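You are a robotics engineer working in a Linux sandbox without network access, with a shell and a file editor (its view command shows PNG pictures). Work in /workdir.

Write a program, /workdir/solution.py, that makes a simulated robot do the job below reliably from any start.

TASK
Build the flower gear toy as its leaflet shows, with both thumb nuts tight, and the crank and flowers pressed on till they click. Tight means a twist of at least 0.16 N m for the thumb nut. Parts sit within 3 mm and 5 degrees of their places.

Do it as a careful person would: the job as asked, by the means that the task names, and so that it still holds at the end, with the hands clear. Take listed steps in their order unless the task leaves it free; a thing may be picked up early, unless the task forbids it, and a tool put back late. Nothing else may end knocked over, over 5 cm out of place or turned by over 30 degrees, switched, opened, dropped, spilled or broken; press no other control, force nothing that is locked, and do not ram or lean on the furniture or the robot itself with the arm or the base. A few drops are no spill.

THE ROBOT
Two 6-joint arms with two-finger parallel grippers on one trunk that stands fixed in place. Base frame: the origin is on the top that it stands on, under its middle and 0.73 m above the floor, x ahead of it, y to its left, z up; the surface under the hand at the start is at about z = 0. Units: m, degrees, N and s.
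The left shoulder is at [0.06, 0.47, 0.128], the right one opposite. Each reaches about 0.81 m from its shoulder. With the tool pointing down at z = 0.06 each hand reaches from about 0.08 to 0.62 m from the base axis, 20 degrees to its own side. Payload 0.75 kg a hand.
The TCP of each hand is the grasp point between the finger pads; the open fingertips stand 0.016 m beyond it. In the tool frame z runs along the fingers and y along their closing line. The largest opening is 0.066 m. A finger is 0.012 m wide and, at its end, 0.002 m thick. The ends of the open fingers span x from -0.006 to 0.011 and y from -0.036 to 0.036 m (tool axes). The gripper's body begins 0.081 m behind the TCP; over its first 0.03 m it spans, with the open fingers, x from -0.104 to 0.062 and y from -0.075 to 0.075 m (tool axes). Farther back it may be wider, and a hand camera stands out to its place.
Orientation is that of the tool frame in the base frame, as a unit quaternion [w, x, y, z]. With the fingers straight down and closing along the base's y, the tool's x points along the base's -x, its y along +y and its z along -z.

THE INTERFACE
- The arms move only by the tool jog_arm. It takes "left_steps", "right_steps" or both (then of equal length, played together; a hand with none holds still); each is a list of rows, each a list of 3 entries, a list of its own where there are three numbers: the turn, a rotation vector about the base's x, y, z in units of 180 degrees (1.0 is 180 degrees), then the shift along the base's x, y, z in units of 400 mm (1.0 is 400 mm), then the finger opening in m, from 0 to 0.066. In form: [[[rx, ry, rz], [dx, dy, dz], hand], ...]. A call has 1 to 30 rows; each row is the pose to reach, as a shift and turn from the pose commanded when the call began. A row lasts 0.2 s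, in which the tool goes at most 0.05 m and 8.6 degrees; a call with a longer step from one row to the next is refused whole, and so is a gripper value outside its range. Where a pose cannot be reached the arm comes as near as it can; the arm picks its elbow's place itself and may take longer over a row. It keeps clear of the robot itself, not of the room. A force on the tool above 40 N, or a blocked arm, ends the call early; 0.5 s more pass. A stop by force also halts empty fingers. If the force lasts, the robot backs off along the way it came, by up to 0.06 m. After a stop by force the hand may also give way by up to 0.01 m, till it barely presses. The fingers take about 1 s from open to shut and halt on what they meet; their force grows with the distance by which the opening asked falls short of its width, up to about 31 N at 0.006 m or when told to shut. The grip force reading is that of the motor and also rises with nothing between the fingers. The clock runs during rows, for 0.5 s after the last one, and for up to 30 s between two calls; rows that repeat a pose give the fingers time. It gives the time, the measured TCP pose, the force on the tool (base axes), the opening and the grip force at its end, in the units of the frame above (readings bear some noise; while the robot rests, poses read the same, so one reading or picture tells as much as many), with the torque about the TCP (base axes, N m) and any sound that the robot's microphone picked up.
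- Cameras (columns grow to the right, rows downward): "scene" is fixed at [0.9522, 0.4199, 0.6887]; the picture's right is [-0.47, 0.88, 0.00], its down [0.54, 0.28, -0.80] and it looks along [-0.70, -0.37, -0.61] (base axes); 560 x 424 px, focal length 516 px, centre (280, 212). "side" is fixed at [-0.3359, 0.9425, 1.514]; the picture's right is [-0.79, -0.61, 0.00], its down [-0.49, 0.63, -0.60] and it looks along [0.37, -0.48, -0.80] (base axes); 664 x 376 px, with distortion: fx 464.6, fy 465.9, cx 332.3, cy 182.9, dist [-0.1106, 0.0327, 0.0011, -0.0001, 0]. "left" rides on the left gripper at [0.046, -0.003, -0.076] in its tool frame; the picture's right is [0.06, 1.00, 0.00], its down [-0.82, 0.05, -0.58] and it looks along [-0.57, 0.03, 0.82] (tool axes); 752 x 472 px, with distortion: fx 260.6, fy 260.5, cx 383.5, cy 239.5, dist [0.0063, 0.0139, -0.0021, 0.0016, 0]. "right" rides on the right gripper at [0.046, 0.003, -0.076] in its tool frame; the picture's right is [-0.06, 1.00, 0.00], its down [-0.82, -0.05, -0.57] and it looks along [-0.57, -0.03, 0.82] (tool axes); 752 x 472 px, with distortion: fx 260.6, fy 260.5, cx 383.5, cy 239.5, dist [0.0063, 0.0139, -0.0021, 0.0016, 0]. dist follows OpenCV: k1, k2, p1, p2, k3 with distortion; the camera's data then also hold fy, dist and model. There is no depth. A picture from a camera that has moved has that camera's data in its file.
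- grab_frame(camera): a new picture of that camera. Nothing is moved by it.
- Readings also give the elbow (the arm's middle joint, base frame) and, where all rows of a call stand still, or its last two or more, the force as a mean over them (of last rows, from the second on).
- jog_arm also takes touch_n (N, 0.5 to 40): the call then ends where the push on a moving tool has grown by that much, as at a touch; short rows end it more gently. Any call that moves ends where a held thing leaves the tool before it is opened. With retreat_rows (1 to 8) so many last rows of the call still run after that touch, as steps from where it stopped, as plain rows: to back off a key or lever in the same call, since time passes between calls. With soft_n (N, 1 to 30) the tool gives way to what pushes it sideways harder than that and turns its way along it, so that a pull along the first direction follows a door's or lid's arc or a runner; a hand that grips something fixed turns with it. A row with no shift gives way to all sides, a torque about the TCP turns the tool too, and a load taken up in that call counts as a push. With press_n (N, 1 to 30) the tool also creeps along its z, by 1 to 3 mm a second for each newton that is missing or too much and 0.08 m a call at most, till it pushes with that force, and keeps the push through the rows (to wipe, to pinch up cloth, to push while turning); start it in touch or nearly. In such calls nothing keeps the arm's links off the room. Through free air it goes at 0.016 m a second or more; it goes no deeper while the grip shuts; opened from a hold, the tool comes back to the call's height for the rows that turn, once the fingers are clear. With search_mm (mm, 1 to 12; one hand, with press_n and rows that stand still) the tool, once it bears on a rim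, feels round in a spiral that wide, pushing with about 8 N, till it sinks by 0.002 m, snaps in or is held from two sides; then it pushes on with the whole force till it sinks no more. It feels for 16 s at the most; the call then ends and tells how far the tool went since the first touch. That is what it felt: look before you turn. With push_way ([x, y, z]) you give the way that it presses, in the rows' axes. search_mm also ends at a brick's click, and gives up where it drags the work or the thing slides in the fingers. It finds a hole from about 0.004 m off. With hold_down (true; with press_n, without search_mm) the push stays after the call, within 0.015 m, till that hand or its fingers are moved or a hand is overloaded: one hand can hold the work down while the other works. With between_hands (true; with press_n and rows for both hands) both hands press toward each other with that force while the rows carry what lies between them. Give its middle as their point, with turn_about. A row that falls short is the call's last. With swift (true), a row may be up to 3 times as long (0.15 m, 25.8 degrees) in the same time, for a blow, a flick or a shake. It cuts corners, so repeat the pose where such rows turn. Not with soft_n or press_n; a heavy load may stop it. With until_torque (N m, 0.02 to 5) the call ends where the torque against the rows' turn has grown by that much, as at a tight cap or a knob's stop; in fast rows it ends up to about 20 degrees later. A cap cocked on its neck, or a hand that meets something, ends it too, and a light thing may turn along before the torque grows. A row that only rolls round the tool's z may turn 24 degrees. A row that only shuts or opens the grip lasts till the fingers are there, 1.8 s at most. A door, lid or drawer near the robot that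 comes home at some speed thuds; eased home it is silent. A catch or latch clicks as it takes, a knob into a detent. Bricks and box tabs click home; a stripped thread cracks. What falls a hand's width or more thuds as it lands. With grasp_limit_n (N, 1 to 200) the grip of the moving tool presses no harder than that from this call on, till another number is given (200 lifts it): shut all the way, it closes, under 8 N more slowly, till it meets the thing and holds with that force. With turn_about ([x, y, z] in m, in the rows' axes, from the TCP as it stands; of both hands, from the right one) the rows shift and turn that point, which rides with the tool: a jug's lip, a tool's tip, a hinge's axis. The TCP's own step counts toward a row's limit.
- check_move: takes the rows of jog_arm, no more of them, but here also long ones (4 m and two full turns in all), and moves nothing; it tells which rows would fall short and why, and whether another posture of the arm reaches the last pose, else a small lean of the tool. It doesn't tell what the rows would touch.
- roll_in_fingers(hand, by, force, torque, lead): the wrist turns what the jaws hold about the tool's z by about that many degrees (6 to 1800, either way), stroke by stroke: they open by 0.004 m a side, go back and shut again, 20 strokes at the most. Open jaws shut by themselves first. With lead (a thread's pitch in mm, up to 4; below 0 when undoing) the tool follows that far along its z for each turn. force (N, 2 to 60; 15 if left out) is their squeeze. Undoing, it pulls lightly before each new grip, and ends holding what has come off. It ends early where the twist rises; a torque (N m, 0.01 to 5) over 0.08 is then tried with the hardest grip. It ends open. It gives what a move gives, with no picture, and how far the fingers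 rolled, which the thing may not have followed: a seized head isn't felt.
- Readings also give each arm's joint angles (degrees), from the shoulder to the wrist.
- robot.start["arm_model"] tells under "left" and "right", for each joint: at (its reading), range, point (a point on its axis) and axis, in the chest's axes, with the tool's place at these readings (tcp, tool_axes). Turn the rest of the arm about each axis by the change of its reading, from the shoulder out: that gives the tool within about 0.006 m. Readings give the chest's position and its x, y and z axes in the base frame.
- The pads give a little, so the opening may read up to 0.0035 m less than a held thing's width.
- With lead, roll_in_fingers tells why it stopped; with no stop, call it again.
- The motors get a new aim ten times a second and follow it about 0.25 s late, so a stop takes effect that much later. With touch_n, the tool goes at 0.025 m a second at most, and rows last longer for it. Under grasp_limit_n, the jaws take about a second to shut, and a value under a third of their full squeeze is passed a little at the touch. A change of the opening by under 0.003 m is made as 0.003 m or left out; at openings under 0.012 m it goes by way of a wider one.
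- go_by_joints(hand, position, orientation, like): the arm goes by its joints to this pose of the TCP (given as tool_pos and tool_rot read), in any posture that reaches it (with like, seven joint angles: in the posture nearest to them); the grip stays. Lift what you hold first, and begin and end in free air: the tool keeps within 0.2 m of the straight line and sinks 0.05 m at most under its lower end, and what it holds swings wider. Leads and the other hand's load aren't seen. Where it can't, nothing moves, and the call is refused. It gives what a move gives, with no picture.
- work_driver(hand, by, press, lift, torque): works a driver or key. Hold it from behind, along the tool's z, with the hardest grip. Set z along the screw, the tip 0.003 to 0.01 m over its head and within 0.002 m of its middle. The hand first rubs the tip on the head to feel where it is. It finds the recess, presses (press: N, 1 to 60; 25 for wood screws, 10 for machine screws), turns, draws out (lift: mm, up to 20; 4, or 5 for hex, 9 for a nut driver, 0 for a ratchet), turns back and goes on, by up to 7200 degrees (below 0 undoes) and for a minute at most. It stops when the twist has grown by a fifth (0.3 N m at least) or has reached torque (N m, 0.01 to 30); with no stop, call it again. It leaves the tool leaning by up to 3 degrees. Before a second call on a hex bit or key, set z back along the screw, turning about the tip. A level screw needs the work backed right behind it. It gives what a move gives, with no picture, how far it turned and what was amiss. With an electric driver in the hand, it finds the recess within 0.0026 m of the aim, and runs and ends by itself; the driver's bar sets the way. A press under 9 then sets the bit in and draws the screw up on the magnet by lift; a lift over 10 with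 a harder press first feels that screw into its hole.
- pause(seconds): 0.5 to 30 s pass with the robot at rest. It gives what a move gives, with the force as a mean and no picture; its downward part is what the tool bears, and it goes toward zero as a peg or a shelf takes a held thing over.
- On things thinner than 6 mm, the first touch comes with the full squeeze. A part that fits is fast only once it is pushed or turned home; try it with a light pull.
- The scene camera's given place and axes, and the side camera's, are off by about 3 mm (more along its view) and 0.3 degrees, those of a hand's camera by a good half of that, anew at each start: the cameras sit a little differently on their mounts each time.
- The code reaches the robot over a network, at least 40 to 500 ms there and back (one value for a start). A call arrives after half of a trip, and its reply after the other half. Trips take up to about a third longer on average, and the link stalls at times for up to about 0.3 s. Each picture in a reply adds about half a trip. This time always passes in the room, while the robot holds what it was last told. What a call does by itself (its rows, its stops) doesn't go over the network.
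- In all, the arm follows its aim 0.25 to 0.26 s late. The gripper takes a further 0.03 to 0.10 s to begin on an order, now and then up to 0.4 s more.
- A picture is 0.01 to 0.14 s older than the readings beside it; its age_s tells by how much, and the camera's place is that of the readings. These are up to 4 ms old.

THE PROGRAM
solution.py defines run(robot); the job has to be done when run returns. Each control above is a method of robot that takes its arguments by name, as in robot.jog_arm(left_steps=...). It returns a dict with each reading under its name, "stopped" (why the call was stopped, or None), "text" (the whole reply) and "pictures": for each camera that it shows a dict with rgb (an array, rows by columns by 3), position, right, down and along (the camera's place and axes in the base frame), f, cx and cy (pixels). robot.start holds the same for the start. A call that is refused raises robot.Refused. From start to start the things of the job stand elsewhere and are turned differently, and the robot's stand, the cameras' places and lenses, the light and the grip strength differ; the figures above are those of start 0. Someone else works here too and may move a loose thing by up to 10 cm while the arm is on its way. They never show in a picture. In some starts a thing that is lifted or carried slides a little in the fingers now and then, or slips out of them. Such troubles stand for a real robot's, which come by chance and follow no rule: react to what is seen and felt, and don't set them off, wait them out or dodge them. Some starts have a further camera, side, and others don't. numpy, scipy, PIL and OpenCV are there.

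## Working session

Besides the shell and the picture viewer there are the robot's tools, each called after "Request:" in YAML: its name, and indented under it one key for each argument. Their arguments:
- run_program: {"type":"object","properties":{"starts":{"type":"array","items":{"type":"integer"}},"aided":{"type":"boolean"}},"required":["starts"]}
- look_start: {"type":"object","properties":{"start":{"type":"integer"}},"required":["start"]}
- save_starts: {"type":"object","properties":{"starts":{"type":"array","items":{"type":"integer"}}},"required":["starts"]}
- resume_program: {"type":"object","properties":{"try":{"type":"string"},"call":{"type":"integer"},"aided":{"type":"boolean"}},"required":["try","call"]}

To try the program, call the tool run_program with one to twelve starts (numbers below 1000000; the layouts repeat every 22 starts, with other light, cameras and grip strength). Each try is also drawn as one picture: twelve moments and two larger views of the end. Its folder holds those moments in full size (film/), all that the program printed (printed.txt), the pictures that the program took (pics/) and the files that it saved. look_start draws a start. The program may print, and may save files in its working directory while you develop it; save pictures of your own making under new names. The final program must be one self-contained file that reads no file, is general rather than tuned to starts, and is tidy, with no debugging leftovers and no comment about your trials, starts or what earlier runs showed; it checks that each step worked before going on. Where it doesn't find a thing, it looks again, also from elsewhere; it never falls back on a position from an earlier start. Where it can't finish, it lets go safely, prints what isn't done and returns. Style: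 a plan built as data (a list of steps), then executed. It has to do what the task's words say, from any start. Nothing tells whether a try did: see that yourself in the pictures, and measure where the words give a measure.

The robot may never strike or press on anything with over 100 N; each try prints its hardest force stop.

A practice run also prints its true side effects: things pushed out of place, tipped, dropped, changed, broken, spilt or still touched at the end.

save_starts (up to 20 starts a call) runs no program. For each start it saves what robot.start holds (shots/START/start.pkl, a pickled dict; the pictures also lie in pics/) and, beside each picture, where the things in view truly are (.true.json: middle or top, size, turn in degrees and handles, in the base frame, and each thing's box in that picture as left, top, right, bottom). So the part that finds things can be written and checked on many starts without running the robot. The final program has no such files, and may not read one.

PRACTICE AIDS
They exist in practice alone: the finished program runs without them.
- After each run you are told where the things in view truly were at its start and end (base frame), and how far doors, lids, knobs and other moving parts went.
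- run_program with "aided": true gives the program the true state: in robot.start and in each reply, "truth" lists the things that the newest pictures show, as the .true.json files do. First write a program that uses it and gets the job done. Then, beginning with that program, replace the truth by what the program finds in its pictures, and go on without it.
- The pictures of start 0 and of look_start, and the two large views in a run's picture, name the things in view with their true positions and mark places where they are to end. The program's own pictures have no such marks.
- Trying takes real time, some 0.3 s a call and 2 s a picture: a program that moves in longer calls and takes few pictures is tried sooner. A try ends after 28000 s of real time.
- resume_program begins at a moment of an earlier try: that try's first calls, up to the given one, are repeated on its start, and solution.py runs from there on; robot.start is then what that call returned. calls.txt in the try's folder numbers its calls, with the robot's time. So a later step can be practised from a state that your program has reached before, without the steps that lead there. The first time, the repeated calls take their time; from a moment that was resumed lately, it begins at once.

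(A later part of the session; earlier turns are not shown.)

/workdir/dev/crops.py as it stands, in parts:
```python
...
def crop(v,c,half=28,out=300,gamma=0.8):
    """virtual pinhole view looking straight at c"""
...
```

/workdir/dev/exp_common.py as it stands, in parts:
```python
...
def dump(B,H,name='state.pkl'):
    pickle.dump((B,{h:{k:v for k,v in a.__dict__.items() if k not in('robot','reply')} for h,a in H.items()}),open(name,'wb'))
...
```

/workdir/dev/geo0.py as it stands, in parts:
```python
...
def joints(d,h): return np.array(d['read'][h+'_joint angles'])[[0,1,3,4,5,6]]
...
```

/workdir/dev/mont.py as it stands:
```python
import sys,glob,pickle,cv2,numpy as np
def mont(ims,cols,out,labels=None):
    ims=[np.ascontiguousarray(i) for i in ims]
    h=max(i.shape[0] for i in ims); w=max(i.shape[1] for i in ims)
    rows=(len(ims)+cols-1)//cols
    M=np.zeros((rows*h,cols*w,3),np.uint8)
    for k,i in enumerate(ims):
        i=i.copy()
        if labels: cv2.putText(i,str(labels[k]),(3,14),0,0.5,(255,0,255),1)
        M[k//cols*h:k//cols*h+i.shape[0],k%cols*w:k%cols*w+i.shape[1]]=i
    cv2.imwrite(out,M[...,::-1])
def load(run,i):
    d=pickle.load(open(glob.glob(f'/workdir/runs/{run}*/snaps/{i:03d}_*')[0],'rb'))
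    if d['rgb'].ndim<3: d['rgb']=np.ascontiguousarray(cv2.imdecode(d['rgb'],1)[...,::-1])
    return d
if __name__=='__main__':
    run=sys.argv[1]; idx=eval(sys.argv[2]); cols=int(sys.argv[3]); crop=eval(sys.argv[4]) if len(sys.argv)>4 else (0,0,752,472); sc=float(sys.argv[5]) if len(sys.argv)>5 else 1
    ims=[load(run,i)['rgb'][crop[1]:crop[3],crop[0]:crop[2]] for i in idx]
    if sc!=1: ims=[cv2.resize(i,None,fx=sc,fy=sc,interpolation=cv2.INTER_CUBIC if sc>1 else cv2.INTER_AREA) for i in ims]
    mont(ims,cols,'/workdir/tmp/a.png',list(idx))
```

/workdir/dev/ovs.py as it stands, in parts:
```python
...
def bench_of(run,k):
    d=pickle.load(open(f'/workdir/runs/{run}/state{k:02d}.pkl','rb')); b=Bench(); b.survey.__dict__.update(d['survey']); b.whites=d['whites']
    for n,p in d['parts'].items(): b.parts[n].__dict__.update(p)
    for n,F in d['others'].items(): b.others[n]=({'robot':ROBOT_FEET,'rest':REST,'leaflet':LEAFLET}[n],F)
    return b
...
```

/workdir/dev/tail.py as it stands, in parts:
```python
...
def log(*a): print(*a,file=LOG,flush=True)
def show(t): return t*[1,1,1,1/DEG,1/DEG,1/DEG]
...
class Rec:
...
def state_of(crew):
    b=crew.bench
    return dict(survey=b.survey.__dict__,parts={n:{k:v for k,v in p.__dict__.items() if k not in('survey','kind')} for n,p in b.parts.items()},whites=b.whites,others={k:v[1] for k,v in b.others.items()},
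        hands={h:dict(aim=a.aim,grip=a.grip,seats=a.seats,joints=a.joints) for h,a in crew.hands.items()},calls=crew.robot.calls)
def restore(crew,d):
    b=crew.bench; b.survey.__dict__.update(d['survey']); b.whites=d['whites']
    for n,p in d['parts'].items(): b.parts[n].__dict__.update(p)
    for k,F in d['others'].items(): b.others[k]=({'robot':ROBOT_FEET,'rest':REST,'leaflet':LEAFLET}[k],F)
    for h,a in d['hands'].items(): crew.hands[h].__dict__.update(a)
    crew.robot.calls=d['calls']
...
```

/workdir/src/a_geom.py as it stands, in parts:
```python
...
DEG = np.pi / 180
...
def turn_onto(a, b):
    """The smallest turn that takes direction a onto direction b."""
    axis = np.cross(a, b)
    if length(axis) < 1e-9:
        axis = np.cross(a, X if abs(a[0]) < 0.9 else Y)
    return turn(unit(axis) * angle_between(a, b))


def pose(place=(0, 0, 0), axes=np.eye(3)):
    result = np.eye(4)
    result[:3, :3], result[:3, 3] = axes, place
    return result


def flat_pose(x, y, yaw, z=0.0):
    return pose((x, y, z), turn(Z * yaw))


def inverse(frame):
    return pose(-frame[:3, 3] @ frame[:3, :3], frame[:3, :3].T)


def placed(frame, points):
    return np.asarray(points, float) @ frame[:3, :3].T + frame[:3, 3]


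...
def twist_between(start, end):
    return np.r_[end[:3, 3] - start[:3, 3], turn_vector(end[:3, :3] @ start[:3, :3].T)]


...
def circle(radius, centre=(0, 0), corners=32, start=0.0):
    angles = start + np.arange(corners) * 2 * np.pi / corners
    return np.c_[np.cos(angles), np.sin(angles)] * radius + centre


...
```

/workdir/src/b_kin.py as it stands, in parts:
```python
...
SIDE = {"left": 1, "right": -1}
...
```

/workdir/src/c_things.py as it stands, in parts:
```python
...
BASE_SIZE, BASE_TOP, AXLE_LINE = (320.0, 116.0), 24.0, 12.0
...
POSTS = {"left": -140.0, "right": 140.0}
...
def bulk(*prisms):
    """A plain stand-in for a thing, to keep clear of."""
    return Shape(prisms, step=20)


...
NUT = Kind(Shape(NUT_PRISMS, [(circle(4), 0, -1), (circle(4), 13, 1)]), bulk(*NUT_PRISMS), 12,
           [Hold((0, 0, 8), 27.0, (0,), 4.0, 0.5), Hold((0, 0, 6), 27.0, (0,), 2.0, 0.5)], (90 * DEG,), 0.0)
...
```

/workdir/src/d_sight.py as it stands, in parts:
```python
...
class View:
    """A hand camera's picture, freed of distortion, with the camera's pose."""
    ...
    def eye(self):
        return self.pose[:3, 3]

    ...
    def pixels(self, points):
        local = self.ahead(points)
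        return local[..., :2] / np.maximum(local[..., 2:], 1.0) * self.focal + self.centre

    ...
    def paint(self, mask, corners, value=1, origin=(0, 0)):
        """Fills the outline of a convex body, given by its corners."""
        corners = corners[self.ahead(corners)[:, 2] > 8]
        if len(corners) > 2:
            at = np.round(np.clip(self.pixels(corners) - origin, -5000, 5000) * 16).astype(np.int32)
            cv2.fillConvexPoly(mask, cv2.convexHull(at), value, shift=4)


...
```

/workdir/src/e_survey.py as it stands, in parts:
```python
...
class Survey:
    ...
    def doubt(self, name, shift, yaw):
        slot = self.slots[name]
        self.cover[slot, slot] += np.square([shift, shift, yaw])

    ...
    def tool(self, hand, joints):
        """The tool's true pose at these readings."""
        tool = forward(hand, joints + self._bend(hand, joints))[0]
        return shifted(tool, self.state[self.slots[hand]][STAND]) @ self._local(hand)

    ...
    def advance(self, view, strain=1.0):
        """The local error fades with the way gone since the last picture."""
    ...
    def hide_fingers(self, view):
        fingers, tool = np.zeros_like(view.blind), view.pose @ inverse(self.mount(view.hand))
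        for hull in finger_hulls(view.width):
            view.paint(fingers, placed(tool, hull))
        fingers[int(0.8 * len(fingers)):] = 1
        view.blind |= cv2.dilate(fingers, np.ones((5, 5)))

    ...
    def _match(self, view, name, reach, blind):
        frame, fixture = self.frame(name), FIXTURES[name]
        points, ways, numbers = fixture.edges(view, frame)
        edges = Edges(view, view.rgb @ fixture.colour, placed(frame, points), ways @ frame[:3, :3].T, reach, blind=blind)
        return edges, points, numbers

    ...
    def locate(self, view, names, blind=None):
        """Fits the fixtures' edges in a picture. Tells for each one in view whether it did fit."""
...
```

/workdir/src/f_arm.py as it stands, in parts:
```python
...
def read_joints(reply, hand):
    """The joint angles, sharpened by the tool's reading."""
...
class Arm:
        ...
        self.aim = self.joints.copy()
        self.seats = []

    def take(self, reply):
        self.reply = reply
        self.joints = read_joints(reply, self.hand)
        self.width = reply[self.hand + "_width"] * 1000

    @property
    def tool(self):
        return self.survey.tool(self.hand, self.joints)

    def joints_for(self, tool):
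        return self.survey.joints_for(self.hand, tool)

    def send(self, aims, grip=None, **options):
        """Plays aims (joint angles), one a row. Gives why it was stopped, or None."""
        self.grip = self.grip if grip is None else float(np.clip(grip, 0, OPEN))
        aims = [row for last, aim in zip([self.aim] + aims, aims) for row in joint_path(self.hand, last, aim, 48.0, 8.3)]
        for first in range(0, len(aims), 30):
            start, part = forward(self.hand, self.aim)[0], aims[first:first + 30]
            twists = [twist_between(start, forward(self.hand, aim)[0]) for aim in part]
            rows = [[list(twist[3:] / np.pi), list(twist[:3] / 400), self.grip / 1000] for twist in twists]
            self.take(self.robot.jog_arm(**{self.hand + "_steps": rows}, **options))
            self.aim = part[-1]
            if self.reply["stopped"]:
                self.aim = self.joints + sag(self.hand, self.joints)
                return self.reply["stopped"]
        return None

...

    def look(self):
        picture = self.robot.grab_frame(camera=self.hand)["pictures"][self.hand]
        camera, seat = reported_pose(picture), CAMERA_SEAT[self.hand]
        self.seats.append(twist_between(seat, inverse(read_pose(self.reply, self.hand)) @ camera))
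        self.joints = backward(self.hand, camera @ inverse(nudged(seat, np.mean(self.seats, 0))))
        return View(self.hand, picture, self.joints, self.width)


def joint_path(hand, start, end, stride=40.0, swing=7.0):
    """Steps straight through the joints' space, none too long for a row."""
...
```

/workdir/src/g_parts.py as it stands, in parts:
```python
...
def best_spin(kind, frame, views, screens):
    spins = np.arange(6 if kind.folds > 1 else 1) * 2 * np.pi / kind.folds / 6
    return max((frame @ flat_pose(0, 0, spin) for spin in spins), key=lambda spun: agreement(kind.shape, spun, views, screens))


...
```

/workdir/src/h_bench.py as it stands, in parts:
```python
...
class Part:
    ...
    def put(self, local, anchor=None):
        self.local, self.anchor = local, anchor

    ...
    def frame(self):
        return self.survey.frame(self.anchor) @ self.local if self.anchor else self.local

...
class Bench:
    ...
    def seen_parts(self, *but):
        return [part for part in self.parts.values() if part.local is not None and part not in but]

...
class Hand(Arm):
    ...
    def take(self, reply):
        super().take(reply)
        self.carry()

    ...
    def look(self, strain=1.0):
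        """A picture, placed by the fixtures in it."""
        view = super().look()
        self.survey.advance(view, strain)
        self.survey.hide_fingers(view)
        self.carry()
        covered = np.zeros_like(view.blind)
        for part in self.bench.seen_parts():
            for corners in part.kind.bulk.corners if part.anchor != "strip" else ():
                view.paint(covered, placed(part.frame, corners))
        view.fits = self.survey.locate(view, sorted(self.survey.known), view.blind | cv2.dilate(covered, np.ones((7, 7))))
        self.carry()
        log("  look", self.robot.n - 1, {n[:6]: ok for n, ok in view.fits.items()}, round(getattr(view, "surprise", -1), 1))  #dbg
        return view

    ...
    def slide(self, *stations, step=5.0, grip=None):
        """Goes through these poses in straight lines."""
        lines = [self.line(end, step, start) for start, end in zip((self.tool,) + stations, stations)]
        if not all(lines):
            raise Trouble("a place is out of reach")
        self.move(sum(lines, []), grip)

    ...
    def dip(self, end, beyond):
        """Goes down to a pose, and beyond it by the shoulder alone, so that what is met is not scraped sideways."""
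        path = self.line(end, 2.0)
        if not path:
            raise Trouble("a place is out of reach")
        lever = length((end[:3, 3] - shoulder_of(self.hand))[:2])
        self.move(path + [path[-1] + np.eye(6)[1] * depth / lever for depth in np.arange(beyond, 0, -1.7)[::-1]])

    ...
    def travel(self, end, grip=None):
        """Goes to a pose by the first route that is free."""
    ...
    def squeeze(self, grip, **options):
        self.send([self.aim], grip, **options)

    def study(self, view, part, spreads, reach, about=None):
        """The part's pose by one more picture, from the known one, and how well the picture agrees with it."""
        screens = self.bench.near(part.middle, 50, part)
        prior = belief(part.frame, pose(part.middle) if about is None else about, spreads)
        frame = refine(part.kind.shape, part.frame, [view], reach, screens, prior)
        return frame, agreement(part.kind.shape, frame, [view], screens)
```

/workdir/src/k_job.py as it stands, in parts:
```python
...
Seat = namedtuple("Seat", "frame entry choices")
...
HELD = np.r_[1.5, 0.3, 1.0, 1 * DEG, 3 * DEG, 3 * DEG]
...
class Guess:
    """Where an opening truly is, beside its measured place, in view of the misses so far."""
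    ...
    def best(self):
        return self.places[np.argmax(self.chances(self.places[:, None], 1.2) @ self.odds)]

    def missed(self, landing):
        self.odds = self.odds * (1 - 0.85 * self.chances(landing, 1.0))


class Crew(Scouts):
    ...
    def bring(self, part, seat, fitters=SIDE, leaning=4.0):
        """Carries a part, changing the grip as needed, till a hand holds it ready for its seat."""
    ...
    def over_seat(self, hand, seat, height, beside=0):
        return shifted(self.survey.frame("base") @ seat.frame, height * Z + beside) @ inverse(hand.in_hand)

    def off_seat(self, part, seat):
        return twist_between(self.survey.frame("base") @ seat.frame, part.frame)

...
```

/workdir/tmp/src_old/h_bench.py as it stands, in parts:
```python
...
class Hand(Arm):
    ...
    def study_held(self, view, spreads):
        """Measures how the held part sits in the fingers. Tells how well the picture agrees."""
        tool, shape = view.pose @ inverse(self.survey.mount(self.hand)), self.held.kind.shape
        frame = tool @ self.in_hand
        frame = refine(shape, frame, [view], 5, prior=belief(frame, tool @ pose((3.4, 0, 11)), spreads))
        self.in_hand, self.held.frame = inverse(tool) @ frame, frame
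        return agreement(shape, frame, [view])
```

View /workdir/tmp/a.png

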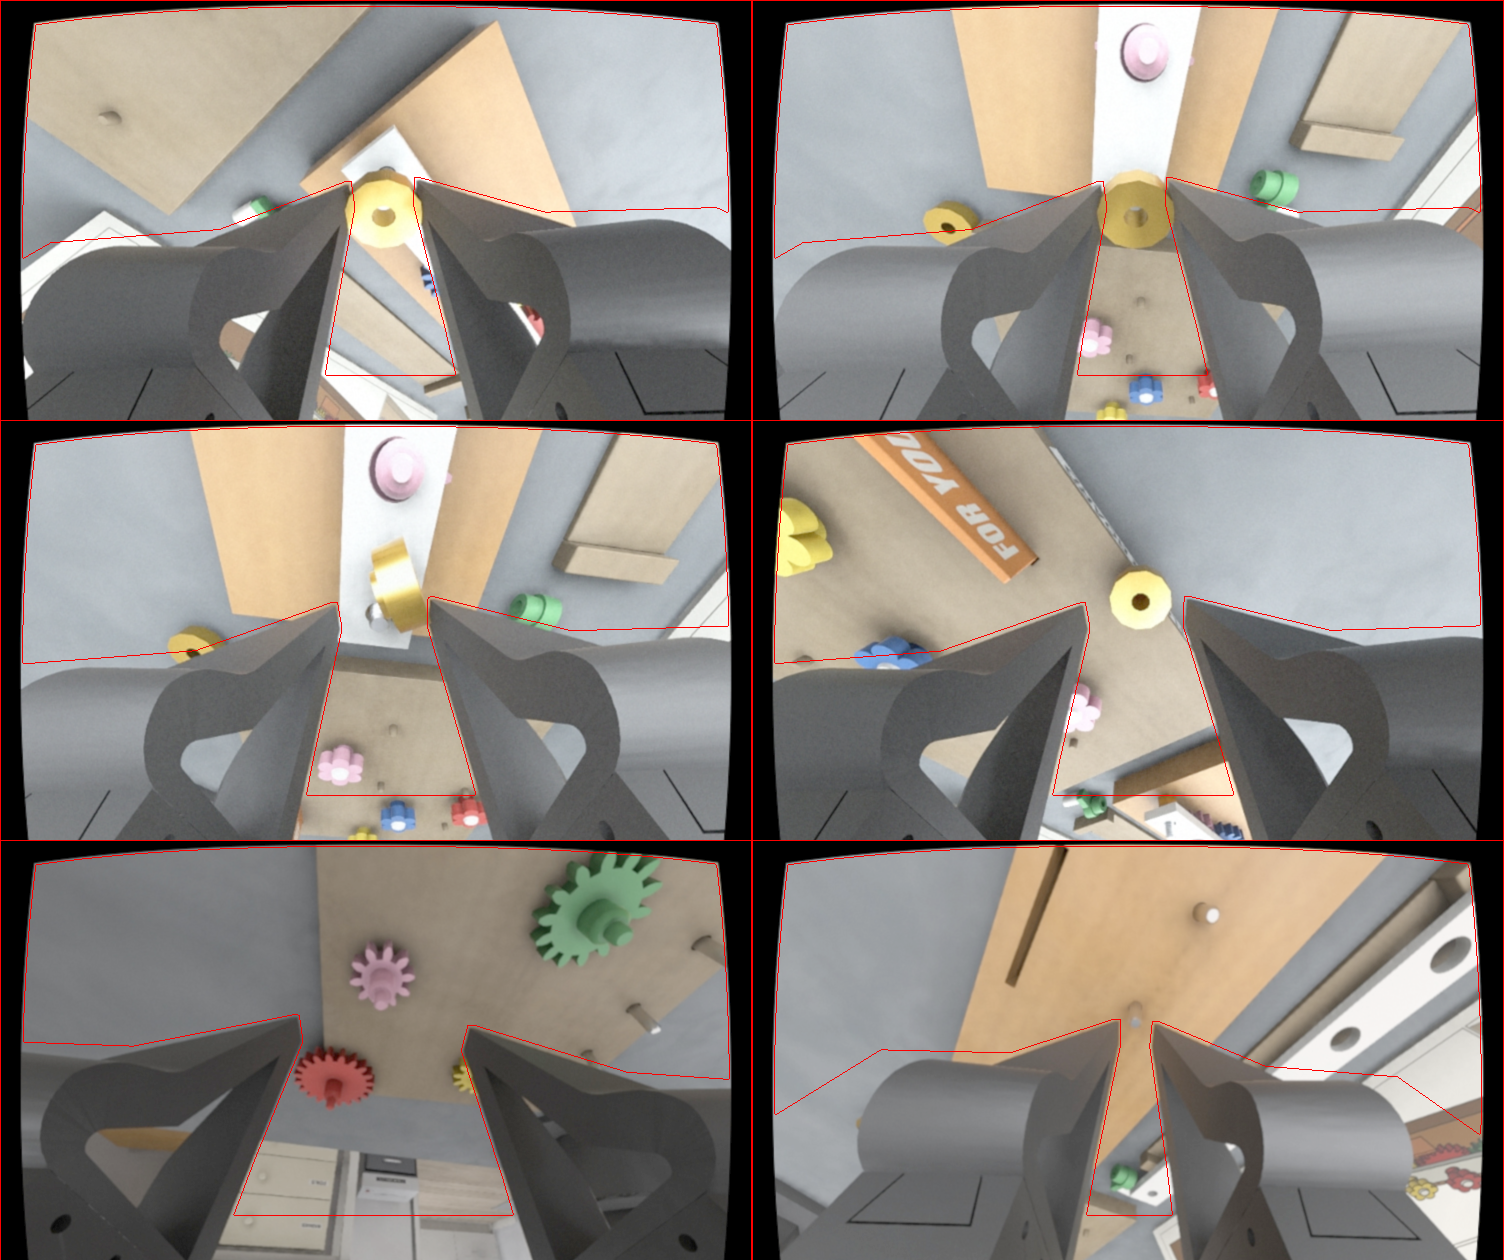

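```bash
cd /workdir/dev; cat > t_fit.py <<'E'
from ovs import *
import sys
def look(b,run,i):
    d=load(run,i); S=b.survey; q=read_joints(d['read'],d['cam'])
    v=View(d['cam'],d,q,d['read'][d['cam']+'_width']*1000); S.advance(v); S.hide_fingers(v)
    covered=np.zeros_like(v.blind)
    for part in b.seen_parts():
        for c in part.kind.bulk.corners if part.anchor!='strip' else (): v.paint(covered,placed(part.frame,c))
    v.cov=v.blind|cv2.dilate(covered,np.ones((7,7)))
    return v
def drawfit(b,v,sc=2,crop=(0,0,752,300)):
    S=b.survey
    im=cv2.resize((255*(v.rgb/255)**0.8).astype(np.uint8)[crop[1]:crop[3],crop[0]:crop[2]],None,fx=sc,fy=sc,interpolation=cv2.INTER_CUBIC)
    for n in S.known:
        e,p,_=S._match(v,n,3,v.cov); at=v.pixels(placed(S.frame(n),p))
        for q,o,f,off in zip(at,e.open,e.found,e.offsets):
            if o: cv2.circle(im,tuple(np.round((q-crop[:2]+0.5)*sc-0.5).astype(int)),1,(0,255,0) if f and abs(off)<1 else (255,255,0) if f else (255,0,0),-1)
    return im
if __name__=='__main__':
    run=sys.argv[1]; b=bench_of(run,int(sys.argv[2])); ims=[]
    for i in eval('['+sys.argv[3]+']'):
        v=look(b,run,i); print(i,b.survey.locate(v,sorted(b.survey.known),v.cov),v.shares,v.surprise); ims.append(drawfit(b,v))
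    mont(ims,1,'/workdir/tmp/a.png')
E
python3 t_fit.py 020_start2 50 4,5
```

```text
4 {'base': True, 'flower board': True} {'base': 1.0, 'flower board': 1.0} 1.3489940914005891
5 {'base': False, 'flower board': True} {'flower board': 0.9736842105263158} 0.5072294104191091
```

View /workdir/tmp/a.png

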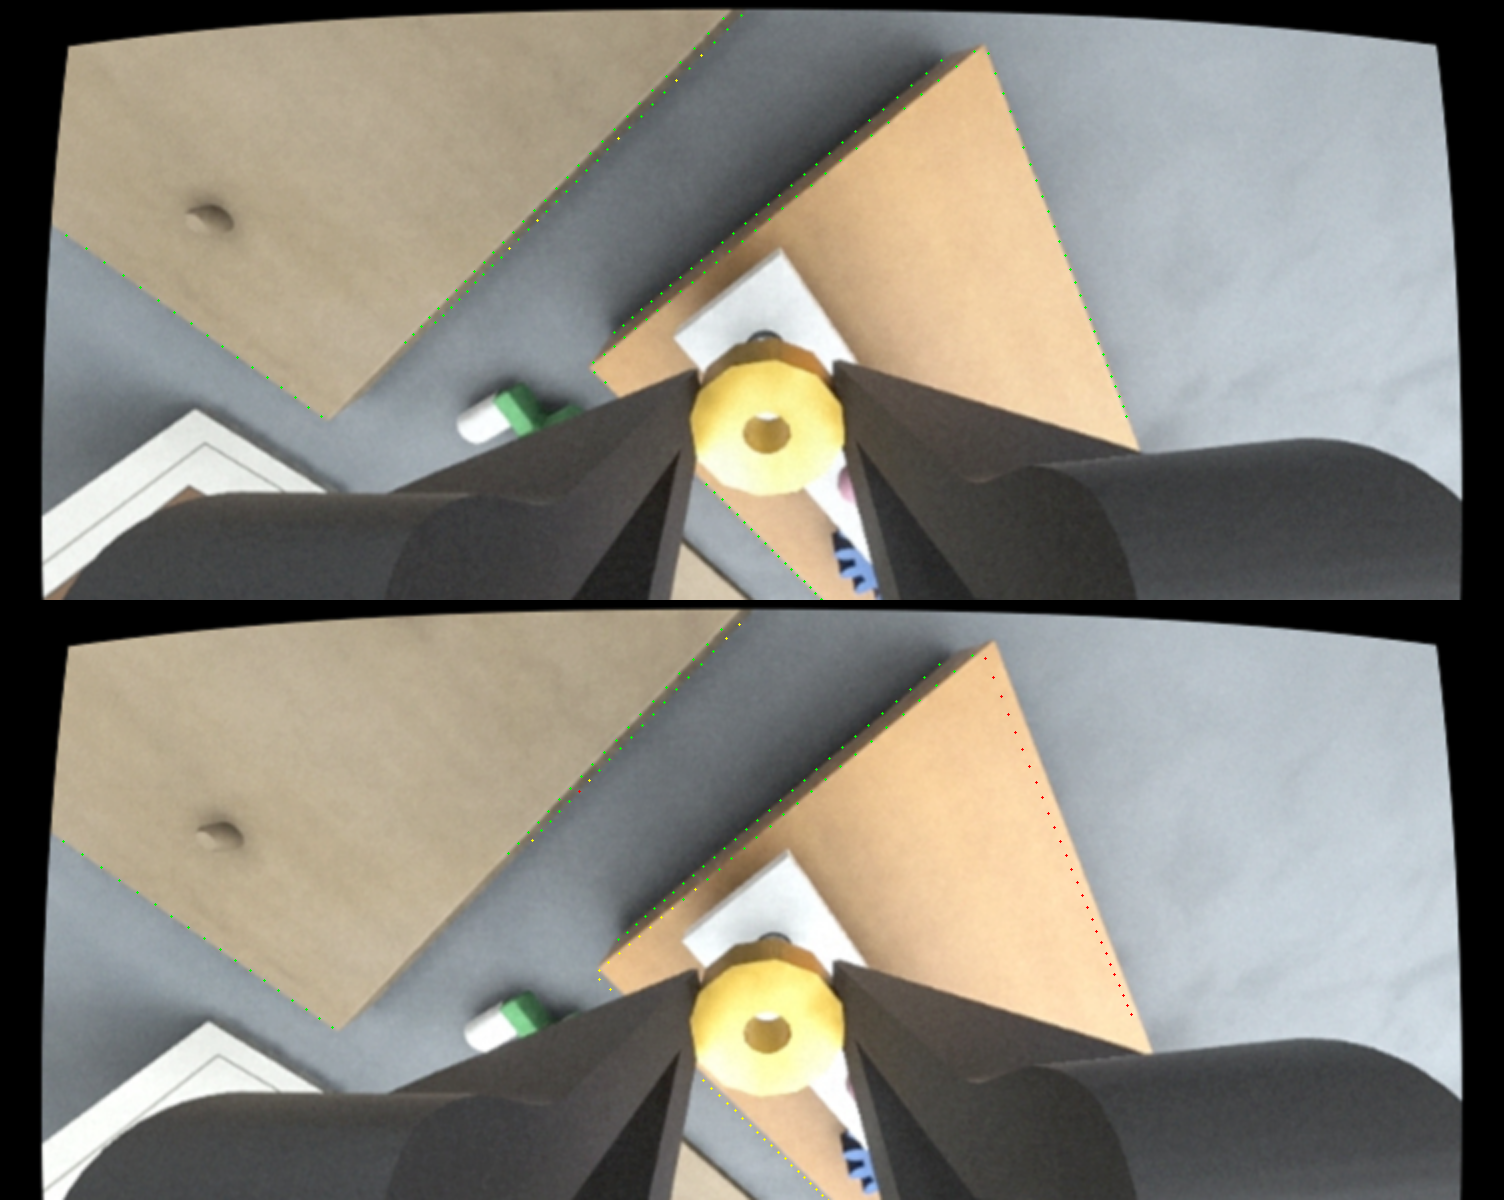

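```bash
cd /workdir; python3 - <<'E'
p='src/h_bench.py'; s=open(p).read()
s=s.replace('''        view.fits = self.survey.locate(view, sorted(self.survey.known), view.blind | cv2.dilate(covered, np.ones((7, 7))))
''','''        blind = view.blind | cv2.dilate(covered, np.ones((7, 7)))
        view.fits = self.survey.locate(view, sorted(self.survey.known), blind)
        if view.fits.get("base") is False:
            self.survey.doubt("base", 3.0, 1 * DEG)
            view.fits.update(self.survey.locate(view, ["base"], blind))
            log("  base again", view.fits)  #dbg
''')
open(p,'w').write(s)
E
cat > dev/exp3.py <<'E'
def run(robot):
    global LOG
    LOG=open('log.txt','w'); robot=Rec(robot); crew=Crew(robot); t0=time.time()
    restore(crew,pickle.load(open('/workdir/runs/019_start2/state12.pkl','rb')))
    try:
        side='right'; part=crew.parts[side+' nut']; seat=Seat(pose((POSTS[side],AXLE_LINE,44)),10.5,12)
        hand,leg,seat=crew.bring(part,seat,[side],40.0)
        seat=seat._replace(frame=seat.frame@flat_pose(0,0,130*DEG))
        hand.travel(crew.over_seat(hand,seat,seat.entry+22)); crew.study_held(hand)
        def off(): return crew.off_seat(part,seat)
        def say(t): log('   ',t,robot.calls,show(off()),hand.reply[side+'_force'],hand.reply[side+'_moment'],hand.width,'J6 %.1f %.1f'%(hand.joints[5]/DEG,hand.aim[5]/DEG),'base',crew.survey.state[crew.survey.slots['base']]*[1,1,1/DEG])
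        log('in hand',hand.in_hand[:3,3]); guess=Guess()
        for _ in range(10):
            bias=guess.best()
            hand.slide(crew.over_seat(hand,seat,seat.entry+12,np.array(bias)),step=3.0); crew.study_held(hand,HELD/2)
            hand.dip(crew.over_seat(hand,seat,seat.entry-3,np.array(bias)),5.0); say('peck %s'%bias)
            crew.survey.doubt('base',0.5,0.2*DEG)
            if off()[2]<9.2: break
            guess.missed(off()[:3])
        hand.look(); say('looked')
        pickle.dump(state_of(crew),open('state50.pkl','wb')); pickle.dump((hand.in_hand,seat.frame),open('held.pkl','wb')); log('call',robot.calls)
        for k in range(8):
            if hand.aim[5]>118*DEG: break
            hand.send([hand.aim+np.eye(6)[5]*45*DEG]); say('turn')
        crew.survey.doubt('base',1.5,0.5*DEG); hand.look(); say('looked')
        hand.slide(hand.tool); say('relaxed')
        hand.squeeze(35); say('open'); hand.held=None; hand.look()
        pickle.dump(state_of(crew),open('state51.pkl','wb')); log('call',robot.calls)
    except Exception as e:
        log(traceback.format_exc())
    pickle.dump(robot.log,open('log.pkl','wb'))
E
python3 dev/build.py exp=exp3
```

```text
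1825 lines
```

Request:
resume_program:
  try: "019_start2"
  call: 263

```text
start 2: the program ran to its end; ended at 494 s after 21 calls; force stops 0; side effects: none; picture: runs/021_start2/film.png
truly, at the start (base frame, m): gear toy base middle [0.28, -0.025, 0.027], turned -90.0 degrees; green hub gear middle [0.287, 0.243, 0.034], turned -85.0 degrees; red hub gear middle [0.39, 0.393, 0.034], turned 67.0 degrees; yellow hub gear middle [0.28, 0.356, 0.034], turned -51.0 degrees; blue hub gear middle [0.371, 0.193, 0.034], turned 33.0 degrees; pink hub gear middle [0.373, 0.295, 0.034], turned -17.0 degrees; bridge strip middle [0.4, -0.025, 0.018], turned -90.0 degrees; gift sign middle [0.235, -0.4, 0.026], turned -90.0 degrees; green crank middle [0.38, -0.179, 0.008], turned -98.0 degrees; red flower middle [0.391, -0.356, 0.028], turned -135.0 degrees; yellow flower middle [0.303, -0.438, 0.028], turned -135.0 degrees; blue flower middle [0.33, -0.375, 0.028], turned 41.0 degrees; pink flower middle [0.276, -0.298, 0.028], turned -90.0 degrees; thumb nut middle [0.185, -0.221, 0.007], turned -46.0 degrees; thumb nut middle [0.204, -0.329, 0.024], turned -15.0 degrees; bridge rest middle [0.4, -0.025, 0.007], turned -90.0 degrees
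truly, at the end (base frame, m): gear toy base middle [0.28, -0.026, 0.027], turned -90.0 degrees; green hub gear middle [0.292, 0.068, 0.041], turned -106.0 degrees; red hub gear middle [0.292, 0.017, 0.041], turned 18.0 degrees; yellow hub gear middle [0.292, -0.032, 0.041], turned -74.0 degrees; blue hub gear middle [0.292, -0.078, 0.041], turned 9.0 degrees; pink hub gear middle [0.292, -0.121, 0.041], turned -72.0 degrees; bridge strip middle [0.291, -0.027, 0.041], turned -90.0 degrees; gift sign middle [0.235, -0.4, 0.026], turned -90.0 degrees; green crank middle [0.38, -0.179, 0.008], turned -98.0 degrees; red flower middle [0.391, -0.356, 0.028], turned -135.0 degrees; yellow flower middle [0.303, -0.438, 0.028], turned -135.0 degrees; blue flower middle [0.33, -0.375, 0.028], turned 41.0 degrees; pink flower middle [0.276, -0.298, 0.028], turned -90.0 degrees; thumb nut middle [0.185, -0.221, 0.007], turned -46.0 degrees; thumb nut middle [0.291, -0.166, 0.058], turned -151.0 degrees; flower board middle [0.31, -0.34, 0.012], turned -90.0 degrees
```

```bash
cd /workdir; cat runs/021_start2/log.txt
```

```text
  plan 4.0 1 legs, checks 2
 leg right hold 27.0 from [ 211.36 -330.     16.76] tilt0 yaw58 to [ 296.63 -165.11   44.  ] tilt0 yaw60 (40.0, 35.0)
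  look 0 {'base': True, 'flower': True} 0.7
  before 0.73 [-1.46  0.37  0.72  1.47 -0.07  2.44]
  grasp [ 0.97  0.62  0.51 -0.26  0.24 -0.06] width 25.2 27.0
  look 1 {'base': True, 'flower': True} 1.4
  held 0.71 [-0.57 -0.2  -0.27  0.13  0.49 -2.73]
in hand [-1.12 -0.2  18.22]
  look 2 {'base': True, 'flower': True} 2.5
  held 0.72 [ 0.02 -0.02 -0.07  0.03  0.12 -0.72]
    peck [-0. -0.  0.] 273 [-1.06 -0.4   7.93  0.03 -0.23  0.07] [-4.7, -5.6, 14.0] [0.28, -0.06, -0.02] 24.8 J6 -134.1 -134.1 base [283.32 -25.19 -89.46]
  look 3 {'base': True, 'flower': True} 4.8
    looked 274 [ 0.22 -0.14  7.98  0.11 -0.16  0.22] [-4.7, -5.6, 14.0] [0.28, -0.06, -0.02] 24.8 J6 -134.3 -134.1 base [283.02 -26.17 -89.61]
call 274
    turn 275 [ -0.41   0.37   7.53  -0.67  -0.27 -44.3 ] [-5.8, -7.1, 14.4] [0.2, -0.19, 0.06] 24.8 J6 -89.5 -89.1 base [283.02 -26.17 -89.61]
    turn 276 [ -0.38   0.4    7.47  -1.07  -0.5  -89.44] [-4.9, -4.4, 16.6] [-0.01, -0.11, 0.06] 24.8 J6 -44.4 -44.1 base [283.02 -26.17 -89.61]
    turn 277 [  -0.5     0.56    7.04   -1.38   -0.86 -134.27] [-7.7, -8.6, 14.6] [0.14, -0.17, 0.05] 24.8 J6 0.5 0.9 base [283.02 -26.17 -89.61]
    turn 278 [  -0.53    0.47    6.69   -1.57   -1.27 -179.1 ] [-7.0, -7.5, 12.9] [0.19, -0.2, 0.06] 24.8 J6 45.4 45.9 base [283.02 -26.17 -89.61]
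    turn 279 [ -0.37   0.6    6.74   0.96   0.82 135.83] [-5.1, -5.2, 11.7] [0.05, -0.03, 0.04] 24.8 J6 90.4 90.9 base [283.02 -26.17 -89.61]
    turn 280 [-0.5   0.62  6.55  0.59  0.49 90.95] [-2.3, -1.2, 11.5] [-0.21, 0.1, 0.13] 24.8 J6 135.2 135.9 base [283.02 -26.17 -89.61]
  look 4 {'base': True} 0.1
    looked 281 [ 0.09 -0.08  6.64  0.68  0.51 90.99] [-2.3, -1.2, 11.5] [-0.21, 0.1, 0.13] 24.8 J6 135.1 135.9 base [283.05 -25.79 -89.69]
    relaxed 282 [-0.27  0.02  6.67  0.68  0.5  91.08] [0.9, 1.6, 5.9] [-0.16, -0.09, 0.0] 24.8 J6 135.1 135.3 base [283.05 -25.79 -89.69]
    open 283 [-0.05 -0.63  5.88  0.6   0.49 91.17] [2.2, 2.3, 2.7] [-0.15, 0.21, -0.04] 35.0 J6 135.0 135.3 base [283.05 -25.79 -89.69]
  look 5 {'base': True, 'flower': True} 2.0
call 284
```

```bash
cd /workdir; cat > dev/exp4.py <<'E'
def run(robot):
    global LOG
    LOG=open('log.txt','w'); robot=Rec(robot); crew=Crew(robot); t0=time.time()
    restore(crew,pickle.load(open('/workdir/runs/021_start2/state51.pkl','rb')))
    try:
        side='right'; part=crew.parts[side+' nut']; hand=crew.hands[side]
        in_hand,F=pickle.load(open('/workdir/runs/021_start2/held.pkl','rb')); seat=Seat(F,10.5,12)
        def off(): return twist_between(crew.survey.frame('base')@F,hand.tool@in_hand)
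        def say(t): log('   ',t,robot.calls,'t',hand.reply['t'],'real %.0f'%(time.time()-t0),show(off()),hand.reply[side+'_force'],hand.reply[side+'_moment'],hand.width,'J6 %.1f %.1f'%(hand.joints[5]/DEG,hand.aim[5]/DEG),'base',crew.survey.state[crew.survey.slots['base']]*[1,1,1/DEG])
        hand.send([hand.aim-np.eye(6)[5]*180*DEG]); say('back')
        for k in range(4):
            hand.take(robot.roll_in_fingers(hand=side,by=720,force=15,torque=0.22,lead=1.25)); say('rolled')
            crew.survey.doubt('base',1.5,0.5*DEG); v=hand.look(); say('looked')
            part.put(F@pose((0,0,off()[2]+0.8)),'base'); fr=best_spin(NUT,part.frame,[v],[]); part.put(inverse(crew.survey.frame('base'))@fr,'base')
            fr,ag=hand.study(v,part,np.r_[0.4,0.4,2,1*DEG,1*DEG,10*DEG],4); log('   nut',ag,show(twist_between(crew.survey.frame('base')@F,fr)))
            if hand.reply['stopped']: log(hand.reply['stopped']); break
    except Exception as e:
        log(traceback.format_exc())
    pickle.dump(robot.log,open('log.pkl','wb'))
E
python3 dev/build.py exp=exp4
```

```text
1813 lines
```

Request:
resume_program:
  try: "021_start2"
  call: 284

```text
start 2: the program ran to its end; ended at 569 s after 5 calls; force stops 0; side effects: toy bridge is still touched; toy nut2 is still touched; picture: runs/022_start2/film.png
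truly, at the start (base frame, m): gear toy base middle [0.28, -0.025, 0.027], turned -90.0 degrees; green hub gear middle [0.287, 0.243, 0.034], turned -85.0 degrees; red hub gear middle [0.39, 0.393, 0.034], turned 67.0 degrees; yellow hub gear middle [0.28, 0.356, 0.034], turned -51.0 degrees; blue hub gear middle [0.371, 0.193, 0.034], turned 33.0 degrees; pink hub gear middle [0.373, 0.295, 0.034], turned -17.0 degrees; bridge strip middle [0.4, -0.025, 0.018], turned -90.0 degrees; gift sign middle [0.235, -0.4, 0.026], turned -90.0 degrees; green crank middle [0.38, -0.179, 0.008], turned -98.0 degrees; red flower middle [0.391, -0.356, 0.028], turned -135.0 degrees; yellow flower middle [0.303, -0.438, 0.028], turned -135.0 degrees; blue flower middle [0.33, -0.375, 0.028], turned 41.0 degrees; pink flower middle [0.276, -0.298, 0.028], turned -90.0 degrees; thumb nut middle [0.185, -0.221, 0.007], turned -46.0 degrees; thumb nut middle [0.204, -0.329, 0.024], turned -15.0 degrees; bridge rest middle [0.4, -0.025, 0.007], turned -90.0 degrees
truly, at the end (base frame, m): gear toy base middle [0.279, -0.027, 0.027], turned -91.0 degrees; green hub gear middle [0.292, 0.067, 0.041], turned -106.0 degrees; red hub gear middle [0.292, 0.016, 0.041], turned 18.0 degrees; yellow hub gear middle [0.291, -0.033, 0.041], turned -75.0 degrees; blue hub gear middle [0.29, -0.079, 0.041], turned 9.0 degrees; pink hub gear middle [0.289, -0.121, 0.041], turned -74.0 degrees; bridge strip middle [0.291, -0.026, 0.042], turned -91.0 degrees; gift sign middle [0.235, -0.4, 0.026], turned -90.0 degrees; green crank middle [0.38, -0.179, 0.008], turned -98.0 degrees; red flower middle [0.391, -0.356, 0.028], turned -135.0 degrees; yellow flower middle [0.303, -0.438, 0.028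], turned -135.0 degrees; blue flower middle [0.33, -0.375, 0.028], turned 41.0 degrees; pink flower middle [0.276, -0.298, 0.028], turned -90.0 degrees; thumb nut middle [0.185, -0.221, 0.007], turned -46.0 degrees; thumb nut middle [0.289, -0.167, 0.056], turned 118.0 degrees; flower board middle [0.31, -0.34, 0.012], turned -90.0 degrees
```

```bash
cd /workdir; cat runs/022_start2/log.txt; python3 -c "
import pickle
for c in pickle.load(open('runs/022_start2/log.pkl','rb')):
    if c[1]!='jog_arm': print({k:v for k,v in c[3].items() if not k.startswith(('left','right','chest'))})" | cut -c1-1500 | tail -2
```

```text
    back 285 t 498.6 real 4 [ -0.4    1.6    4.83  -0.94  -0.27 -89.38] [-2.5, -1.9, 0.8] [0.14, -0.13, -0.06] 35.0 J6 -44.5 -44.7 base [282.84 -26.14 -89.64]
   >> 286 roll_in_fingers fingers rolled: 452.0 | strokes: 4
    rolled 286 t 565.8 real 70 [-1.69 -0.77 -2.28  1.42  0.39 72.94] [3.0, 3.8, 1.9] [-0.2, 0.14, 0.01] 66.10000000000001 J6 152.3 -44.7 base [282.84 -26.14 -89.64]
  look 0 {'base': True, 'flower': True} 2.3
    looked 287 t 565.8 real 71 [ 0.14 -0.12 -2.45  1.45  0.38 73.07] [3.0, 3.8, 1.9] [-0.2, 0.14, 0.01] 66.10000000000001 J6 152.2 -44.7 base [282.24 -27.01 -89.78]
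   nut 0.19087423753663982 [-0.09 -0.01 -3.51 -0.1   0.51 22.43]
   >> 288 roll_in_fingers fingers rolled: 0.0 | strokes: 0 | stopped: the grip shut on nothing
    rolled 288 t 568.6 real 75 [-1.39 -0.01 -3.33  1.44  0.37 73.57] [1.0, 1.0, 1.2] [-0.07, -0.05, 0.03] 27.599999999999998 J6 151.9 -44.7 base [282.24 -27.01 -89.78]
  look 1 {'base': True, 'flower': True} 0.3
    looked 289 t 568.6 real 76 [ 0.11 -0.4  -3.25  1.53  0.33 73.73] [1.0, 1.0, 1.2] [-0.07, -0.05, 0.03] 27.599999999999998 J6 151.7 -44.7 base [282.   -26.99 -89.96]
   nut 0.16227771529700732 [ 0.13  0.03 -3.46  0.12  0.18 33.22]
the grip shut on nothing
{'stopped': None, 'text': 't: 565.8\nleft_tool_pos: [0.2316, 0.3457, 0.2112]\nleft_tool_rot: [0.015, 0.002, 1.0, 0.017]\nleft_force: [0.1, 0.7, -0.2]\nleft_mean force: [-0.03, -0.04, 0.14]\nleft_moment: [-0.02, -0.01, 0.0]\nleft_width: 0.022\nleft_finger_force: 0.1\nleft_joint angles: [38.4, -28.1, 0.0, 120.0, -2.6, 88.0, 38.3]\nleft_elbow: [-0.009, 0.525, 0.4208]\nright_tool_pos: [0.2916, -0.1723, 0.0628]\nright_tool_rot: [-0.018, 0.782, 0.622, -0.023]\nright_force: [3.0, 3.8, 1.9]\nright_mean force: [3.46, 4.23, 2.02]\nright_moment: [-0.2, 0.14, 0.01]\nright_width: 0.0661\nright_finger_force: 0.1\nright_joint angles: [50.7, 12.4, 0.0, 106.7, 2.9, 63.0, 152.3]\nright_elbow: [0.1379, -0.3751, 0.408]\nchest position: [0.0001, -0.0002, 0.128]\nchest axes: [[1.0, 0.0, 0.0], [0.0, 1.0, 0.0], [0.0, 0.0, 1.0]]\nfingers rolled: 452.0\nstrokes: 4', 't': 565.8, 'fingers rolled': 452.0, 'strokes': 4}
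{'stopped': 'the grip shut on nothing', 'text': 't: 568.6\nleft_tool_pos: [0.2316, 0.3457, 0.2112]\nleft_tool_rot: [0.015, 0.002, 1.0, 0.017]\nleft_force: [1.3, -0.7, 0.1]\nleft_moment: [-0.04, 0.01, 0.01]\nleft_width: 0.022\nleft_finger_force: 0.1\nleft_joint angles: [38.4, -28.1, 0.0, 120.0, -2.6, 88.0, 38.3]\nleft_elbow: [-0.009, 0.525, 0.4208]\nright_tool_pos: [0.2908, -0.1723, 0.0618]\nright_tool_rot: [-0.018, 0.78, 0.626, -0.024]\nright_force: [1.0, 1.0, 1.2]\nright_moment: [-0.07, -0.05, 0.03]\nright_width: 0.0276\nright_finger_force: 11.4\nright_joint angles: [50.8, 12.4, 0.0, 107.0, 3.0, 62.8, 151.9]\nright_elbow: [0.1371, -0.3751, 0.408]\nchest position: [0.0001, -0.0002, 0.128]\nchest axes: [[1.0, 0.0, 0.0], [0.0, 1.0, 0.0], [0.0, 0.0, 1.0]]\nfingers rolled: 0.0\nstrokes: 0\nstopped: the grip shut on nothing', 't': 568.6, 'fingers rolled': 0.0, 'strokes': 0}
```

```bash
cd /workdir; python3 - <<'E'
p='src/f_arm.py'; s=open(p).read()
s=s.replace("def send(self, aims, grip=None, **options):","def send(self, aims, grip=None, swing=8.3, **options):")
s=s.replace("joint_path(self.hand, last, aim, 48.0, 8.3)]","joint_path(self.hand, last, aim, 48.0, swing)]")
s=s.replace('''    def look(self):
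''','''    @property
    def rolled(self):
        """The last joint's angle, counted clockwise as seen along the tool."""
        return -SIDE[self.hand] * self.joints[5]

    def roll(self, angle, pace=22.0, **options):
        """Turns the last joint alone to this angle, by pace degrees a row. Gives why it was stopped, or None."""
        return self.send([np.r_[self.aim[:5], -SIDE[self.hand] * angle]], swing=pace, **options)

    def look(self):
''')
open(p,'w').write(s)
E
cat > dev/exp4.py <<'E'
def run(robot):
    global LOG
    LOG=open('log.txt','w'); robot=Rec(robot); crew=Crew(robot); t0=time.time()
    restore(crew,pickle.load(open('/workdir/runs/021_start2/state51.pkl','rb')))
    try:
        side='right'; part=crew.parts[side+' nut']; hand=crew.hands[side]
        in_hand,F=pickle.load(open('/workdir/runs/021_start2/held.pkl','rb')); seat=Seat(F,10.5,12)
        def off(): return placed(inverse(crew.survey.frame('base')@F),placed(hand.tool,(0,0,19)))
        def say(t): log('   ',t,robot.calls,'t',hand.reply['t'],'real %.0f'%(time.time()-t0),off(),hand.reply[side+'_force'],hand.reply[side+'_moment'],hand.width,'J6 %.1f %.1f'%(hand.joints[5]/DEG,hand.aim[5]/DEG),'base',crew.survey.state[crew.survey.slots['base']]*[1,1,1/DEG])
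        def nut(height):
            crew.survey.doubt('base',1.5,0.5*DEG); v=hand.look()
            part.put(F@pose((0,0,height)),'base'); fr=best_spin(NUT,part.frame,[v],[]); part.put(inverse(crew.survey.frame('base'))@fr,'base')
            fr,ag=hand.study(v,part,np.r_[0.3,0.3,2,1*DEG,1*DEG,10*DEG],5); o=twist_between(crew.survey.frame('base')@F,fr); log('   nut',ag,show(o)); return o[2]
        height=6.7
        for k in range(9):
            hand.roll(-155*DEG); say('back')
            height=nut(height)
            B=crew.survey.frame('base')@F
            axes=turn_onto(hand.tool[:3,2],-Z)@hand.tool[:3,:3]
            hand.slide(pose(B[:3,3]+(max(height-0.5,0)+19)*Z,axes),step=1.0); say('centred')
            hand.squeeze(0); say('shut')
            if height<1.6:
                pickle.dump(state_of(crew),open('state52.pkl','wb')); log('call',robot.calls); break
            st=hand.roll(155*DEG,until_torque=0.15); say('rolled %s'%st)
            if st: break
            hand.squeeze(35); height-=1.1
        for k in range(40):
            st=hand.roll(hand.aim[5]+90*DEG,4.0,until_torque=0.1); say('slow %s'%st)
            if st or hand.aim[5]>70*DEG: break
        if st:
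          for k in range(14):
            hand.roll(hand.aim[5]+1.5*DEG,4.0); say('step')
            if abs(hand.reply[side+'_moment'][2])>0.4: break
        crew.survey.doubt('base',1.5,1.5*DEG); hand.look(); say('looked')
        hand.squeeze(35); nut(0)
    except Exception as e:
        log(traceback.format_exc())
    pickle.dump(robot.log,open('log.pkl','wb'))
E
python3 dev/build.py exp=exp4
```

```text
1841 lines
```

Request:
resume_program:
  try: "021_start2"
  call: 284

```text
start 2: the program ran to its end; ended at 574 s after 50 calls; force stops 0; side effects: none; picture: runs/023_start2/film.png
truly, at the start (base frame, m): gear toy base middle [0.28, -0.025, 0.027], turned -90.0 degrees; green hub gear middle [0.287, 0.243, 0.034], turned -85.0 degrees; red hub gear middle [0.39, 0.393, 0.034], turned 67.0 degrees; yellow hub gear middle [0.28, 0.356, 0.034], turned -51.0 degrees; blue hub gear middle [0.371, 0.193, 0.034], turned 33.0 degrees; pink hub gear middle [0.373, 0.295, 0.034], turned -17.0 degrees; bridge strip middle [0.4, -0.025, 0.018], turned -90.0 degrees; gift sign middle [0.235, -0.4, 0.026], turned -90.0 degrees; green crank middle [0.38, -0.179, 0.008], turned -98.0 degrees; red flower middle [0.391, -0.356, 0.028], turned -135.0 degrees; yellow flower middle [0.303, -0.438, 0.028], turned -135.0 degrees; blue flower middle [0.33, -0.375, 0.028], turned 41.0 degrees; pink flower middle [0.276, -0.298, 0.028], turned -90.0 degrees; thumb nut middle [0.185, -0.221, 0.007], turned -46.0 degrees; thumb nut middle [0.204, -0.329, 0.024], turned -15.0 degrees; bridge rest middle [0.4, -0.025, 0.007], turned -90.0 degrees
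truly, at the end (base frame, m): gear toy base middle [0.275, -0.029, 0.027], turned -92.0 degrees; green hub gear middle [0.29, 0.065, 0.041], turned -108.0 degrees; red hub gear middle [0.288, 0.014, 0.041], turned 16.0 degrees; yellow hub gear middle [0.286, -0.035, 0.041], turned -76.0 degrees; blue hub gear middle [0.284, -0.081, 0.041], turned 7.0 degrees; pink hub gear middle [0.283, -0.124, 0.041], turned -75.0 degrees; bridge strip middle [0.286, -0.029, 0.041], turned -92.0 degrees; gift sign middle [0.235, -0.4, 0.026], turned -90.0 degrees; green crank middle [0.38, -0.179, 0.008], turned -98.0 degrees; red flower middle [0.391, -0.356, 0.028], turned -135.0 degrees; yellow flower middle [0.303, -0.438, 0.028], turned -135.0 degrees; blue flower middle [0.33, -0.375, 0.028], turned 41.0 degrees; pink flower middle [0.276, -0.298, 0.028], turned -90.0 degrees; thumb nut middle [0.185, -0.221, 0.007], turned -46.0 degrees; thumb nut middle [0.281, -0.169, 0.051], turned 102.0 degrees; flower board middle [0.31, -0.34, 0.012], turned -90.0 degrees
```

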